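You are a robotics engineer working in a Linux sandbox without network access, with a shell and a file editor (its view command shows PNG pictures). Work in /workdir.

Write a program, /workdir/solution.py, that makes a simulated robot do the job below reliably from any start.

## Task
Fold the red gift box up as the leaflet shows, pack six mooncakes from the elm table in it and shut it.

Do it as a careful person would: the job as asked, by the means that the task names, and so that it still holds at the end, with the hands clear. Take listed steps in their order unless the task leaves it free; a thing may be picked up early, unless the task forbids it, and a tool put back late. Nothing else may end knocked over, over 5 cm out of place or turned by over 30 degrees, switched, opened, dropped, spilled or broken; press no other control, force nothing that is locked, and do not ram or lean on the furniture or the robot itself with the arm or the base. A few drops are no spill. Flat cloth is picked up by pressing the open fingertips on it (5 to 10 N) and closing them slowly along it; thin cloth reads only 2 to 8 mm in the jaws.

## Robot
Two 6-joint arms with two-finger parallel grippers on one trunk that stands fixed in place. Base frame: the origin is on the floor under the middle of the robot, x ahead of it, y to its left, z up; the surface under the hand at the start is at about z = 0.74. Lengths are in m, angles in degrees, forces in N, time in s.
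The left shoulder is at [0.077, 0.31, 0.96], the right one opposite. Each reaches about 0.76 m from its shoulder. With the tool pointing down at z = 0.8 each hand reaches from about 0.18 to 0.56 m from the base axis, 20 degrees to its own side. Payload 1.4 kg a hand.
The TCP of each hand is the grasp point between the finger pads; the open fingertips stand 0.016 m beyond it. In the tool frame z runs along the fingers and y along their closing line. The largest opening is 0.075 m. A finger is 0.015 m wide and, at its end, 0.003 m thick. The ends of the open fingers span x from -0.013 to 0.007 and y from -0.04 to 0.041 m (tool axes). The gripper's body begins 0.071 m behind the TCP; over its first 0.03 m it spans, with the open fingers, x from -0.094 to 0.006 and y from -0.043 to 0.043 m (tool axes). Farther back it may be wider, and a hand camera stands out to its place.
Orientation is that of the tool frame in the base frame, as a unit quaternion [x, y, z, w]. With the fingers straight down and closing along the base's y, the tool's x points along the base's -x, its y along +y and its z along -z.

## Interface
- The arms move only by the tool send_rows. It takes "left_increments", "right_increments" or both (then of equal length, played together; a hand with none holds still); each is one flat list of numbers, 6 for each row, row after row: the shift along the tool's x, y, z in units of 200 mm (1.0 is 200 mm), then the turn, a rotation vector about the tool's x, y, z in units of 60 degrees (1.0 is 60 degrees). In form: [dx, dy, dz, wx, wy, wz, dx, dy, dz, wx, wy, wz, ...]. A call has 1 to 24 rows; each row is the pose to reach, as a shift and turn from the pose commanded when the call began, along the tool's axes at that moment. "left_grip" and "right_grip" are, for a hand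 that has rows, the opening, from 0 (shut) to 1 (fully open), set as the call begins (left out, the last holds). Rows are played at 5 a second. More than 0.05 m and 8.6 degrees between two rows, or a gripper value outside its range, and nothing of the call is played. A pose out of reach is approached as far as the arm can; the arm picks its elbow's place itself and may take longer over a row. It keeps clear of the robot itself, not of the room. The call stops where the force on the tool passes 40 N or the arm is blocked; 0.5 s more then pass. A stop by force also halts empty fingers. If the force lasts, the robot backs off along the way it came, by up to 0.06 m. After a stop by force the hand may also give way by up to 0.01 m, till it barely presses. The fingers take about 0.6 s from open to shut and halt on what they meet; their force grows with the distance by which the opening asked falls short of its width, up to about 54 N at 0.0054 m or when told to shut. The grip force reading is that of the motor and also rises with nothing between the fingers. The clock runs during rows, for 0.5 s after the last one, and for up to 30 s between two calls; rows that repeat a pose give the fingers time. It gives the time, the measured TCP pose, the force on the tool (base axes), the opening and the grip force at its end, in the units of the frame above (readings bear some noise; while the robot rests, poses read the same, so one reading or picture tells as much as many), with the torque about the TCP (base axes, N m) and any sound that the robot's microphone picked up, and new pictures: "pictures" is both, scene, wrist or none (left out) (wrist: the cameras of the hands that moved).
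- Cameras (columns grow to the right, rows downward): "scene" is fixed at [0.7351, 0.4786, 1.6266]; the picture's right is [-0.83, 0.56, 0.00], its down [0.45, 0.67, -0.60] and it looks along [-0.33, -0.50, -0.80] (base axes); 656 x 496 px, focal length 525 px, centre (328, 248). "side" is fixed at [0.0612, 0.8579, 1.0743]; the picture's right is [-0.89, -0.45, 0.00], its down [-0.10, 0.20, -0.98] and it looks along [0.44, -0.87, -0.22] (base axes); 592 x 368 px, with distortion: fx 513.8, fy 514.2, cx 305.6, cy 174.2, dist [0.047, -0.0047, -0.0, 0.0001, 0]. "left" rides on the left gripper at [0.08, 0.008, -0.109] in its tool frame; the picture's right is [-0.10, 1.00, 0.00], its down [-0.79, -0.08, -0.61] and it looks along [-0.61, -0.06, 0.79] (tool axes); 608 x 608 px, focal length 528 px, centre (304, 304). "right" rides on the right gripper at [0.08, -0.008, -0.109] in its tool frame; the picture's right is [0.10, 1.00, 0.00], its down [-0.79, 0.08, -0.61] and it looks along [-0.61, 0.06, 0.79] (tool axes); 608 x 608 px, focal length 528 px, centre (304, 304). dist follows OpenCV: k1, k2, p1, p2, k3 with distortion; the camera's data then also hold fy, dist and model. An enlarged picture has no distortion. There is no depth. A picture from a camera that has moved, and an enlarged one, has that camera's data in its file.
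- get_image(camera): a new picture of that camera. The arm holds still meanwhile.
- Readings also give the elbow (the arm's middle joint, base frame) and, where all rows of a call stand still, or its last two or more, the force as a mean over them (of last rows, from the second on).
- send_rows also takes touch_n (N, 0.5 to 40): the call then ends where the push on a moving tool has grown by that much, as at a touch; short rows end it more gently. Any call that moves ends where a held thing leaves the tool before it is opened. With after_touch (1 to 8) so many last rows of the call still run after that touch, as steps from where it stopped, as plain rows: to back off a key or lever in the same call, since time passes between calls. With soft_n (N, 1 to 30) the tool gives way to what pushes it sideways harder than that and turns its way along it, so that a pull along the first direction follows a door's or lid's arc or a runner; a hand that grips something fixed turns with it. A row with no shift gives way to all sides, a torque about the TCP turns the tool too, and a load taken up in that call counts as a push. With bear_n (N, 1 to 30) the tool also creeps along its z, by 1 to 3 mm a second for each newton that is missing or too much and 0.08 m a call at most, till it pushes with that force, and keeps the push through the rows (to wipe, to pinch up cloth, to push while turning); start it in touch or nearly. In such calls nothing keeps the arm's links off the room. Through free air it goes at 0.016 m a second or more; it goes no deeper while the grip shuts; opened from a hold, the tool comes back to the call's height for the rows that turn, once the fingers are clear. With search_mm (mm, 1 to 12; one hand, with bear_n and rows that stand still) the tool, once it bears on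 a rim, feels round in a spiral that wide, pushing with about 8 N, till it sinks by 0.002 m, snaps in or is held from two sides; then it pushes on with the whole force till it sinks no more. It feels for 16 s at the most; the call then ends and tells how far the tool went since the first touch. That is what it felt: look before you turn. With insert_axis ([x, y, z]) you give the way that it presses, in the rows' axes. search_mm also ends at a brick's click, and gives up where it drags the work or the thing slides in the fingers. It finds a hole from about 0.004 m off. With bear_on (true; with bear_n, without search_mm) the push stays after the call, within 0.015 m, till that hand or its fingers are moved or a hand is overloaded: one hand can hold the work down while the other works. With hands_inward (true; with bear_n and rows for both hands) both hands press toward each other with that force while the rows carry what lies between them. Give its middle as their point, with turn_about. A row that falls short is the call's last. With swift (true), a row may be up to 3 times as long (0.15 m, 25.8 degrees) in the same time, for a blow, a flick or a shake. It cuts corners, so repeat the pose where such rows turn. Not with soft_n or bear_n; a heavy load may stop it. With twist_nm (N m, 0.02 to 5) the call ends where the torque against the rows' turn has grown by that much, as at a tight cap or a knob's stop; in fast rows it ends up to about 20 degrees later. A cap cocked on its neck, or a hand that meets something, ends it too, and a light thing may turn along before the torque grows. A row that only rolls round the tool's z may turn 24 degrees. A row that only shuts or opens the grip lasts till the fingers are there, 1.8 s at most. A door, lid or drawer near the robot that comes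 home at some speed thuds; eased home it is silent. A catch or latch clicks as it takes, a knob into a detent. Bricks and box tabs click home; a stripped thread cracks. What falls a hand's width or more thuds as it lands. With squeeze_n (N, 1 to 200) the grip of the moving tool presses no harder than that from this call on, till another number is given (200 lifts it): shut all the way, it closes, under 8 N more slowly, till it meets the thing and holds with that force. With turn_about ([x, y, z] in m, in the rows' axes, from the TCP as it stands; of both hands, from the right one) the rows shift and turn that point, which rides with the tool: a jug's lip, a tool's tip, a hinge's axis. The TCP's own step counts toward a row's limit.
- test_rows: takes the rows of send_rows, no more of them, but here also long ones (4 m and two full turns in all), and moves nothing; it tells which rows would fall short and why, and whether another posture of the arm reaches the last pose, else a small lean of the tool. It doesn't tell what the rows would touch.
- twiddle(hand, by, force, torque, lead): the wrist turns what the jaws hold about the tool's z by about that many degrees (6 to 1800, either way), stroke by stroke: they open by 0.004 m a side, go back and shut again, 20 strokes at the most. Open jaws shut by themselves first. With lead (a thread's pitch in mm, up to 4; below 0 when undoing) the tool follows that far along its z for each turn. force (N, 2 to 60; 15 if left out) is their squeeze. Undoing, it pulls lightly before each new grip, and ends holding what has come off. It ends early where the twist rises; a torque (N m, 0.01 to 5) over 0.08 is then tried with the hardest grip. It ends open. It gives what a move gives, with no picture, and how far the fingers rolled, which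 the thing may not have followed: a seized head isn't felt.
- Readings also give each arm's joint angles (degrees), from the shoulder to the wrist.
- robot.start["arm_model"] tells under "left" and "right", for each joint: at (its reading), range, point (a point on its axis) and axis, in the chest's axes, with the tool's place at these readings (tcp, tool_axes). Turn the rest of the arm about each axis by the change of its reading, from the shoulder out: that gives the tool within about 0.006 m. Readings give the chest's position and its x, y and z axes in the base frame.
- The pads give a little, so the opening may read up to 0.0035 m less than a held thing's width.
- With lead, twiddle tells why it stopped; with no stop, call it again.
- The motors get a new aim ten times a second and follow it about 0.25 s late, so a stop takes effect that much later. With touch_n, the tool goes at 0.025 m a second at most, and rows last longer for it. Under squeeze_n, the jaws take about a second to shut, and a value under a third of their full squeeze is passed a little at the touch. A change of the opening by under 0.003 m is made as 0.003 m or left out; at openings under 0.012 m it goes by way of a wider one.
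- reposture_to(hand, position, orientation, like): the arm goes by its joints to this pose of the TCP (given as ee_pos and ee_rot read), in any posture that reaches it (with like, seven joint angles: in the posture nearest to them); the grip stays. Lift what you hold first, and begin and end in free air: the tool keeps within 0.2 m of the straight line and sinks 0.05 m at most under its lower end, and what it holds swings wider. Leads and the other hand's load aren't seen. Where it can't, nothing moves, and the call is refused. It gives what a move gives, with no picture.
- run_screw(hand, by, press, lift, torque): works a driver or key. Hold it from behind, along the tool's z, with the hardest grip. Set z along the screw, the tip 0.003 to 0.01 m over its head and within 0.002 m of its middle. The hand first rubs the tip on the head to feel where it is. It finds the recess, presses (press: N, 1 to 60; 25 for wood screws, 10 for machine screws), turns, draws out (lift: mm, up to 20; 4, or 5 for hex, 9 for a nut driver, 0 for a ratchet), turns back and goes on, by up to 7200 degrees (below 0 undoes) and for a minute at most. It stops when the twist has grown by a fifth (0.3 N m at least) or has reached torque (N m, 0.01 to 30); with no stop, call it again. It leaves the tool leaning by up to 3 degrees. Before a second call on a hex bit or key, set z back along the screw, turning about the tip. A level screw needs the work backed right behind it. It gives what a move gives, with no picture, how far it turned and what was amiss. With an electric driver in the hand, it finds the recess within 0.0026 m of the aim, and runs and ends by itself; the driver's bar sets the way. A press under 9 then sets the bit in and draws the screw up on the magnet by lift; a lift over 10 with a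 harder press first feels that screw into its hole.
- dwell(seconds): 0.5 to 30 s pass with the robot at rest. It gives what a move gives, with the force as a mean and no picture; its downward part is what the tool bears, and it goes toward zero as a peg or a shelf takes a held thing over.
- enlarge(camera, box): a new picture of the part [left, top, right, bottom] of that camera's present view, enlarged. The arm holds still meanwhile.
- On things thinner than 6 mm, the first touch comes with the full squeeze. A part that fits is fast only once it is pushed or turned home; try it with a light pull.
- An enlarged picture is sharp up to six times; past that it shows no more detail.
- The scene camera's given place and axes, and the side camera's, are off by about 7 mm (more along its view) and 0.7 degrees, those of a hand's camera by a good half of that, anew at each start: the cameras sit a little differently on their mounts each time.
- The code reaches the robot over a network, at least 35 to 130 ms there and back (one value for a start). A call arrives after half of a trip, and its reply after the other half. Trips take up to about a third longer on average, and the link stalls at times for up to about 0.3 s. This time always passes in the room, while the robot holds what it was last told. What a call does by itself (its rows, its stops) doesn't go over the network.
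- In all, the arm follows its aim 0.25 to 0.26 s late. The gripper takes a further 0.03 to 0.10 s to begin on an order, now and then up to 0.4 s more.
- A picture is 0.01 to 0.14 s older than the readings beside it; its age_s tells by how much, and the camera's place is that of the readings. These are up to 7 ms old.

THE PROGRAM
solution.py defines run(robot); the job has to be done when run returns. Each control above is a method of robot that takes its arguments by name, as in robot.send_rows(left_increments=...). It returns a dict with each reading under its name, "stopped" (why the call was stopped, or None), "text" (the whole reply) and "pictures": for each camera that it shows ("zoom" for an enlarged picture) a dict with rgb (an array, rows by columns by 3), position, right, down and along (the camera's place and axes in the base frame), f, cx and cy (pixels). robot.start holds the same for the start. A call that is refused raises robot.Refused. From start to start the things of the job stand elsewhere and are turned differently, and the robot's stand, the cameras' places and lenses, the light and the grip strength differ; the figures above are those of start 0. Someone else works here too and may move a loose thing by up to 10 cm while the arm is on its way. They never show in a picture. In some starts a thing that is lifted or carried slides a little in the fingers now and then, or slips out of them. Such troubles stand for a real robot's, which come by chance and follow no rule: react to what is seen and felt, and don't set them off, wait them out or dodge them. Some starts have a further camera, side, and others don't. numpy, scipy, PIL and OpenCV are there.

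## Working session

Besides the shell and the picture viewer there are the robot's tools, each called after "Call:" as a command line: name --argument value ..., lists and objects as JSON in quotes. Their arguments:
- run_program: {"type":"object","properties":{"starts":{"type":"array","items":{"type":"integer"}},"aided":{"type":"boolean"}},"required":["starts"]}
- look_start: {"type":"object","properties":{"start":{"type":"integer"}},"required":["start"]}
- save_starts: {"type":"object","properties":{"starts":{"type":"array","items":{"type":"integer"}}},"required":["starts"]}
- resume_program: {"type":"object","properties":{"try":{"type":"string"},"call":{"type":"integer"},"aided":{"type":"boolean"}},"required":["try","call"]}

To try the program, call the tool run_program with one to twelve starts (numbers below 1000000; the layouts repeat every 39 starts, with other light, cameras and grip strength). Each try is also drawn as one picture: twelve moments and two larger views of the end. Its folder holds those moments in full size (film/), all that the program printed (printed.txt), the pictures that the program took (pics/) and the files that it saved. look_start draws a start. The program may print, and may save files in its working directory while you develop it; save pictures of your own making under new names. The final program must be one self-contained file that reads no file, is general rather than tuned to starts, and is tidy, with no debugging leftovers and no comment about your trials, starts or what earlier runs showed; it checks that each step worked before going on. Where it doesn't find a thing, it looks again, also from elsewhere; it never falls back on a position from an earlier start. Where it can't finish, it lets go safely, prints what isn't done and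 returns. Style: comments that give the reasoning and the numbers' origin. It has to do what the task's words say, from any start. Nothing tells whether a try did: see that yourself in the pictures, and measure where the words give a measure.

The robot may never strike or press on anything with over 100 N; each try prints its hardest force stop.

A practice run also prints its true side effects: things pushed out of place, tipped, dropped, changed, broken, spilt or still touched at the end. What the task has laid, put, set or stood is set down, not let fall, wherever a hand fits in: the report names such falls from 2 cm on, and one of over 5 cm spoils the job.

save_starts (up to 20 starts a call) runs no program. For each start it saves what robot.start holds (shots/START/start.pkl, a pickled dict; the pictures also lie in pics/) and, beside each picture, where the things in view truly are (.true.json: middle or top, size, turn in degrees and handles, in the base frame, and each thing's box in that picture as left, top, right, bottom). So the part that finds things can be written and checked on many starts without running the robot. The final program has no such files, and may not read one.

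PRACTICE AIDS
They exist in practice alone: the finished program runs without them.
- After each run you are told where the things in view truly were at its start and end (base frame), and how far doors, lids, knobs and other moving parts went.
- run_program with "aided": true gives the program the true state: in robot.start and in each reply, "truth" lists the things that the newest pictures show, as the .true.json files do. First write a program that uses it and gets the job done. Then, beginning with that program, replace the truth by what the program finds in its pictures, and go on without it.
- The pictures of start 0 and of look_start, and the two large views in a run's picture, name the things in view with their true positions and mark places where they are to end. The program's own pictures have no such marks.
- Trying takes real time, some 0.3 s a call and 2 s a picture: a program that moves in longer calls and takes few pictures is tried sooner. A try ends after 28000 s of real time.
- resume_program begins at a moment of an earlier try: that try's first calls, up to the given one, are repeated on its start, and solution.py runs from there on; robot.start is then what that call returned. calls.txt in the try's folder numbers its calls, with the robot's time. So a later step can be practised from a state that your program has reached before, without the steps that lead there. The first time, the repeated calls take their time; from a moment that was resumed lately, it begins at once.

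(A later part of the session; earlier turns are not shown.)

```bash
cd /workdir; ls dev; wc -l dev/*.py | tail -70; ls runs | tail -20
```

```text
apex.py
ba.py
core.py
e1.py
e10.py
e11.py
e12.py
e13.py
e14.py
e15.py
e16.py
e17.py
e18.py
e19.py
e2.py
e20.py
e21.py
e22.py
e23.py
e24.py
e25.py
e26.py
e27.py
e28.py
e29.py
e3.py
e30.py
e31.py
e32.py
e33.py
e34.py
e35.py
e36.py
e37.py
e38.py
e39.py
e4.py
e40.py
e41.py
e42.py
e43.py
e44.py
e45.py
e5.py
e6.py
e7.py
e8.py
e9.py
est.py
fitcol.py
fitcol2.py
fitcol3.py
flat.py
geo.py
kin.py
last.sh
leaf.py
mk.sh
model.py
mont.py
off.py
plot.py
pnp.py
rect.py
rig0.py
rig1.py
rig2.py
shape.py
sk.py
sk2.py
sk_old.py
sk_pinch.py
stiff.py
stiff2.py
t1.py
tab.py
tabz.py
top.py
vis.py
x.sh
y.sh
    22 dev/e14.py
    24 dev/e15.py
    21 dev/e16.py
    14 dev/e17.py
    29 dev/e18.py
     8 dev/e19.py
    19 dev/e2.py
     7 dev/e20.py
    17 dev/e21.py
     4 dev/e22.py
    17 dev/e23.py
    20 dev/e24.py
    16 dev/e25.py
     6 dev/e26.py
    12 dev/e27.py
     6 dev/e28.py
    21 dev/e29.py
    22 dev/e3.py
     5 dev/e30.py
    24 dev/e31.py
     6 dev/e32.py
    10 dev/e33.py
    19 dev/e34.py
    15 dev/e35.py
    18 dev/e36.py
    10 dev/e37.py
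    28 dev/e38.py
    38 dev/e39.py
    19 dev/e4.py
    37 dev/e40.py
    10 dev/e41.py
    15 dev/e42.py
    12 dev/e43.py
    16 dev/e44.py
    14 dev/e45.py
    16 dev/e5.py
    14 dev/e6.py
    10 dev/e7.py
    14 dev/e8.py
    20 dev/e9.py
   126 dev/est.py
    14 dev/fitcol.py
    54 dev/fitcol2.py
    21 dev/fitcol3.py
    47 dev/flat.py
    23 dev/geo.py
    35 dev/kin.py
    19 dev/leaf.py
    90 dev/model.py
    16 dev/mont.py
    10 dev/off.py
    16 dev/plot.py
    67 dev/pnp.py
    16 dev/rect.py
    84 dev/rig0.py
    95 dev/rig1.py
   224 dev/rig2.py
    77 dev/shape.py
   396 dev/sk.py
   132 dev/sk2.py
   131 dev/sk_old.py
   176 dev/sk_pinch.py
    23 dev/stiff.py
    20 dev/stiff2.py
    20 dev/t1.py
    13 dev/tab.py
    12 dev/tabz.py
    11 dev/top.py
    61 dev/vis.py
  3017 total
056_start32
057_start32
058_start32
059_start32
060_start32
061_start32
062_start32
063_start32
064_start32
065_start32
066_start32
067_start32
068_start32
069_start32
070_start32
071_start32
072_start32
073_start32
074_start32
075_start32
```

```bash
cd /workdir; cat dev/core.py dev/model.py dev/shape.py
```

```text
import copy
import functools
import itertools

import numpy as np
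import cv2
from scipy.optimize import least_squares
from scipy.spatial.distance import cdist
from scipy.spatial.transform import Rotation

X, Y, Z = np.eye(3)
SIDES = ("left", "right")


def unit(v):
    v = np.asarray(v, float)
    return v / np.linalg.norm(v)


def rot(vector):
    """Rotation matrix of a rotation vector in radians."""
    return cv2.Rodrigues(np.asarray(vector, float))[0]


def turn(axis, degrees):
    return rot(unit(axis) * np.radians(degrees))


def rotvec(matrix):
    return Rotation.from_matrix(matrix).as_rotvec()


def pose(rotation=None, position=(0, 0, 0)):
    T = np.eye(4)
    if rotation is not None:
        T[:3, :3] = rotation
    T[:3, 3] = position
    return T


def inverse(T):
    return pose(T[:3, :3].T, -T[:3, :3].T @ T[:3, 3])


def apply(T, points):
    return np.asarray(points, float) @ T[:3, :3].T + T[:3, 3]


def about(point, rotation):
    """The motion that turns about a point."""
    point = np.asarray(point, float)
    return pose(rotation, point - rotation @ point)


def nudge(six):
    return pose(rot(six[3:6]), six[:3])


def blend(A, B, share):
    R = A[:3, :3] @ rot(share * rotvec(A[:3, :3].T @ B[:3, :3]))
    return pose(R, A[:3, 3] + share * (B[:3, 3] - A[:3, 3]))


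def gap(A, B):
    """Distance in metres and angle in degrees between two poses."""
    return (np.linalg.norm(A[:3, 3] - B[:3, 3]),
            np.degrees(np.linalg.norm(rotvec(A[:3, :3].T @ B[:3, :3]))))


def aim(along, camera_side):
    """Tool axes with the fingers along a direction and the tool's x (the camera) toward a side."""
    z = unit(along)
    x = unit(np.asarray(camera_side, float) - z * np.dot(camera_side, z))
    return np.column_stack([x, np.cross(z, x), z])


def angle_about(a, b, axis):
    return np.degrees(np.arctan2(np.dot(np.cross(a, b), axis),
                                 np.dot(a, b) - np.dot(a, axis) * np.dot(b, axis)))


class Chain:
    """The six joints of an arm, from robot.start["arm_model"]."""

    def __init__(self, model, chest):
        used = [0, 1, 3, 4, 5, 6]
        self.used = used
        self.at = np.array(model["at"])[used]
        self.range = np.array(model["range"])[used]
        self.point = apply(chest, np.array(model["point"])[used])
        self.axis = np.array([unit(chest[:3, :3] @ model["axis"][k]) for k in used])
        axes = Rotation.from_matrix(np.array(model["tool_axes"]).T).as_matrix()
        self.tool = chest @ pose(axes, model["tcp"])
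        p, a = self.point, self.axis
        # The last two axes meet in the wrist point, which makes the inverse a closed form.
        self.wrist = p[5] + a[5] * np.dot(p[4] - p[5], a[5])
        self.wrist_in_tool = apply(inverse(self.tool), self.wrist)

    def frames(self, q):
        T, out = np.eye(4), []
        for point, axis, angle in zip(self.point, self.axis, np.radians(q - self.at)):
            T = T @ about(point, rot(axis * angle))
            out.append(T)
        return out

    def forward(self, q):
        return self.frames(q)[-1] @ self.tool

    def lines(self, q):
        """Points on the joints' axes and their directions at these angles."""
        frames = self.frames(q)
        return (np.array([apply(F, p) for F, p in zip(frames, self.point)]),
                np.array([F[:3, :3] @ a for F, a in zip(frames, self.axis)]))

    def weight_torques(self, q):
        """What each joint carries (N m), for the link masses of a light arm of this size."""
        p, a = self.lines(q)
        T = self.forward(q)
        centres = np.array([(p[1] + p[2]) / 2, (p[2] + p[3]) / 2, (p[3] + p[4]) / 2,
                            apply(T, self.wrist_in_tool), apply(T, [-0.044, 0, -0.09])])
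        weights = -9.81 * np.outer([1.5, 1.0, 0.5, 0.4, 0.75], Z)
        return np.array([0.0] + [np.cross(centres[j - 1:] - p[j], weights[j - 1:]).sum(0) @ a[j]
                                 for j in range(1, 6)])

    def joints(self, T):
        """Joint angles (elbow up) for a tool pose, or None beyond the arm's length."""
        p, a = self.point, self.axis
        wrist = apply(T, self.wrist_in_tool)
        q = np.zeros(6)
        q[0] = angle_about(self.wrist - p[0], wrist - p[0], a[0])
        back = about(p[0], turn(a[0], -q[0]))
        T, wrist, n = back @ T, apply(back, wrist), a[1]
        link = T[:3, 2] - n * np.dot(T[:3, 2], n)
        if np.linalg.norm(link) < 1e-3:
            return None
        pitch = angle_about(self.wrist - p[3], link, n)
        reach = wrist - turn(n, pitch) @ (self.wrist - p[3]) - p[1]
        upper, fore = p[2] - p[1], p[3] - p[2]
        lu, lf, d = (np.linalg.norm(np.cross(v, n)) for v in (upper, fore, reach))
        bend = (d * d - lu * lu - lf * lf) / (2 * lu * lf)
        if abs(bend) > 1:
            return None
        elbow = np.degrees(np.arccos(bend)) - angle_about(upper, fore, n)
        q[1] = angle_about(upper + turn(n, elbow) @ fore, reach, n)
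        q[2] = elbow * np.sign(np.dot(a[2], n))
        q[3] = (pitch - q[1] - elbow) * np.sign(np.dot(a[3], n))
        R = turn(n, -pitch) @ T[:3, :3]
        q[4] = angle_about(self.tool[:3, 2], R[:, 2], a[4])
        q[5] = angle_about(self.tool[:3, 0], turn(a[4], -q[4]) @ R[:, 0], a[5])
        middle = self.range.mean(1)
        return (self.at + q - middle + 180) % 360 - 180 + middle

    def margin(self, T):
        """Degrees left to the nearest joint limit; negative where the pose is out of reach."""
        q = self.joints(T)
        if q is None:
            return -90.0
        return float(min((q - self.range[:, 0]).min(), (self.range[:, 1] - q).min()))


class View:
    """A picture with its pinhole model; T is the camera's pose (x right, y down, z along)."""

    def __init__(self, data):
        self.rgb = data.get("rgb")
        self.f, self.centre = data["f"], np.array([data["cx"], data["cy"]], float)
        axes = np.column_stack([data["right"], data["down"], data["along"]])
        self.T = pose(Rotation.from_matrix(axes).as_matrix(), data["position"])

    def project(self, points, T=None):
        local = apply(inverse(self.T if T is None else T), points)
        # Pixel centres lie at whole numbers in the array, at halves in the camera's data.
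        return self.f * local[..., :2] / np.maximum(local[..., 2:], 1e-3) + self.centre - 0.5

    def rays(self, pixels, T=None):
        flat = (np.asarray(pixels, float) + 0.5 - self.centre) / self.f
        local = np.concatenate([flat, np.ones_like(flat[..., :1])], -1)
        return local @ (self.T if T is None else T)[:3, :3].T

    def on_level(self, pixels, height, T=None):
        T = self.T if T is None else T
        rays = self.rays(pixels, T)
        return T[:3, 3] + rays * (height - T[2, 3]) / rays[..., 2:]


# ---------------------------------------------------------------------------------------------
# The carton. Box frame: origin on the table under the middle of the floor panel, y toward the
# lid, z up. Outlines are the die line of the flat blank in mm; creases lie in the card's
# middle plane.

MM = 0.001
CARD = 2.7 * MM


def mirrored(half):
    return list(half) + [(-x, y) for x, y in half[::-1]]


def die_line():
    """name: (parent, point on the crease, crease axis that folds the panel up, outline)."""
    panels = {
        "floor": (None, (0, 0), X, mirrored([(96.4, -74.1), (96.4, 74.2)])),
        "front": ("floor", (0, -74.1), -X, mirrored([(97.9, -115.2), (97.9, -74.1)])),
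        "rim": ("front", (0, -115.2), -X, mirrored([(94.1, -121.9), (94.1, -115.2)])),
        "inner": ("rim", (0, -121.9), -X, mirrored([(90.9, -162), (94.1, -121.9)])),
        "back": ("floor", (0, 74.2), X, mirrored([(96.4, 74.2), (96.4, 115.2)])),
        "lid": ("back", (0, 115.2), X, mirrored([(92.5, 115.2), (92.5, 253.1)])),
        "flap": ("lid", (0, 253.1), X, mirrored([(87, 253.1), (75.5, 285.6)])),
    }
    halves = {
        "side": ("floor", (96.4, 0), -Y, [(96.4, -70.7), (137.5, -70.7), (137.5, 70.7), (96.4, 70.7)]),
        "front ear": ("side", (118, -70.7), -X,
                      [(100, -70.7), (100, -124.8), (125.7, -124.8), (135.6, -104.8), (135.6, -70.7)]),
        "back ear": ("side", (118, 70.7), X,
                     [(100, 70.7), (135.6, 70.7), (135.6, 98.9), (125.6, 118.8), (100, 118.8)]),
        "wing": ("lid", (92.2, 184), -Y, [(92.2, 121.1), (96.9, 122.1), (101.9, 124.4), (110.7, 132.9),
                                          (117.9, 143.5), (125, 157.4), (125, 233.5), (92.2, 245.9)]),
    }
    for name, (parent, (x, y), axis, outline) in halves.items():
        for s in (1, -1):
            panels[name, s] = ((parent, s) if parent in halves else parent, (s * x, y), axis * [1, s, 1],
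                               [(s * a, b) for a, b in outline[::s]])
    return {name: (parent, np.array([*point, 1.35]) * MM, axis, np.array(outline) * MM)
            for name, (parent, point, axis, outline) in panels.items()}


PANELS = die_line()
NAMES = list(PANELS)
CREASES = NAMES[1:]


def lineage(name):
    """The creases between a panel and the floor."""
    return [] if name == "floor" else [name] + lineage(PANELS[name][0])


def fold(angles):
    """Each panel's motion from its place in the flat blank, for crease angles in degrees."""
    out = {"floor": np.eye(4)}
    for name in CREASES:
        parent, point, axis, _ = PANELS[name]
        out[name] = out[parent] @ about(point, turn(axis, angles.get(name, 0.0)))
    return out


def cut_edges(spacing=3 * MM):
    """Points along the cut edges of the flat blank: place, outward normal, panel number."""
    def covered(p):
        return any(cv2.pointPolygonTest((o / MM).astype(np.float32), tuple(p / MM), False) >= 0
                   for *_, o in PANELS.values())

    def tab(name, p):
        return name == "inner" and p[1] < -161 * MM and 34 * MM < abs(p[0]) < 72 * MM

    lines = [(name, a, b) for name, (*_, o) in PANELS.items() for a, b in zip(o, np.roll(o, -1, 0))]
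    rows = []
    for name, a, b in lines:
        count = int(np.linalg.norm(b - a) / spacing)
        normal = unit([b[1] - a[1], a[0] - b[0]])
        for share in (np.arange(count) + 0.5) / max(count, 1):
            p = a + share * (b - a)
            if not covered(p + 2 * MM * normal) and not tab(name, p):
                rows.append([*p, *normal, NAMES.index(name)])
    for s in (1, -1):
        for x in s * np.arange(39, 69, 3) * MM:
            rows += [[x, -164.9 * MM, 0, -1, NAMES.index("inner")],
                     [x, -65.9 * MM, 0, -1, 0], [x, -70.7 * MM, 0, 1, 0]]
    rows = np.array(rows)
    flat = np.zeros((len(rows), 1))
    return np.hstack([rows[:, :2], flat]), np.hstack([rows[:, 2:4], flat]), rows[:, 4].astype(int)


EDGE_AT, EDGE_OUT, EDGE_PANEL = cut_edges()


# ---------------------------------------------------------------------------------------------
# The robot's shape as balls (x, y, z, radius), for choosing poses that touch nothing.

TIP = pose(None, [0, 0, 16 * MM])     # the fingertips' middle in the tool frame
JAWS = 0.075
STIFFNESS = np.array([80, 80, 80, 10, 10, 10.0])     # N m per rad: torque over command minus reading


def finger_balls():
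    """One finger in the tip frame, its inner face at y = 0: a wedge that widens away from the camera."""
    balls = []
    for back in (2, 7, 13, 20, 28, 37, 47, 58, 70):
        radius = np.interp(back, [0, 26, 70], [1.5, 3.8, 11])
        heel = np.interp(back, [0, 46, 61, 70], [-6, -40, -55, -88]) + radius
        count = 2 + int((6 - radius - heel) / (radius + 5))
        balls += [(x, radius, -back, radius) for x in np.linspace(6 - radius, heel, count)]
    return np.array(balls) * MM


FINGER = finger_balls()
PALM = MM * np.array([(x, y, -96, 15) for x in (-80, -56, -32, -8) for y in (-30, -10, 10, 30)]
                     + [(-44, 0, z, 32) for z in (-125, -150, -180)]
                     + [(10, 0, -160, 12), (36, 0, -152, 12), (62, 0, -144, 12), (90, 0, -136, 22)])


def hand_balls(T, width):
    fingers = FINGER + [0, width / 2, 0, 0]
    balls = np.vstack([fingers, fingers * [1, -1, 1, 1], PALM])
    return np.column_stack([apply(T, balls[:, :3]), balls[:, 3]])


def arm_balls(chain, q):
    """The wrist's motor, the forearm and the upper arm."""
    p, a = chain.lines(q)
    wrist = p[5] + a[5] * np.dot(p[4] - p[5], a[5])
    centres = ([wrist + 0.035 * a[4], wrist + 0.068 * a[4], (wrist + 0.05 * a[4] + p[3]) / 2]
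               + [p[3] + (p[2] - p[3]) * u for u in (0, 0.2, 0.4, 0.6, 0.8, 1)]
               + [p[2] + (p[1] - p[2]) * u for u in (0.25, 0.5, 0.75)])
    return np.column_stack([centres, [0.032] * 3 + [0.04] * 9])


def coarse(balls):
    """Enough of a hand's and arm's balls to tell the distance between two arms."""
    return balls[[0, 12, 20, 26, 31, 35, 36, 48, 56, 62, 67, 71, 72, 75, 84, 87] + list(range(88, len(balls)))]


def between(a, b):
    return (cdist(a[:, :3], b[:, :3]) - a[:, 3:] - b[:, 3]).min()


def from_trunk(balls):
    """Room left to the beam and the arms' feet, as wide as the robot's own check takes them."""
    x, y, z, r = balls.T
    beam = np.hypot(np.maximum(x - 0.162, 0), np.maximum(np.maximum(0.775 - z, z - 0.858), 0))
    feet = np.sqrt((x - 0.06) ** 2 + (abs(y) - 0.3) ** 2 + np.maximum(z - 0.96, 0) ** 2) - 0.07
    return (np.minimum(beam, feet) - r).min()


def panel_sides():
    """Each panel as eight half planes (normal x, normal y, offset)."""
    out = []
    for *_, outline in PANELS.values():
        normals = np.array([unit([b[1] - a[1], a[0] - b[0]]) for a, b in zip(outline, np.roll(outline, -1, 0))])
        out.append(np.resize(np.column_stack([normals, (normals * outline).sum(1)]), (8, 3)))
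    return np.array(out)


PANEL_SIDES = panel_sides()


def from_panels(motions, balls):
    """The distance of each ball from each panel."""
    local = (balls[:, :3] - motions[:, None, :3, 3]) @ motions[:, :3, :3]
    beside = (PANEL_SIDES[..., :2] @ local[..., :2].transpose(0, 2, 1) - PANEL_SIDES[..., 2:]).max(1)
    return np.hypot(np.maximum(beside, 0), np.maximum(abs(local[..., 2] - CARD / 2) - CARD / 2, 0)) - balls[:, 3]
```

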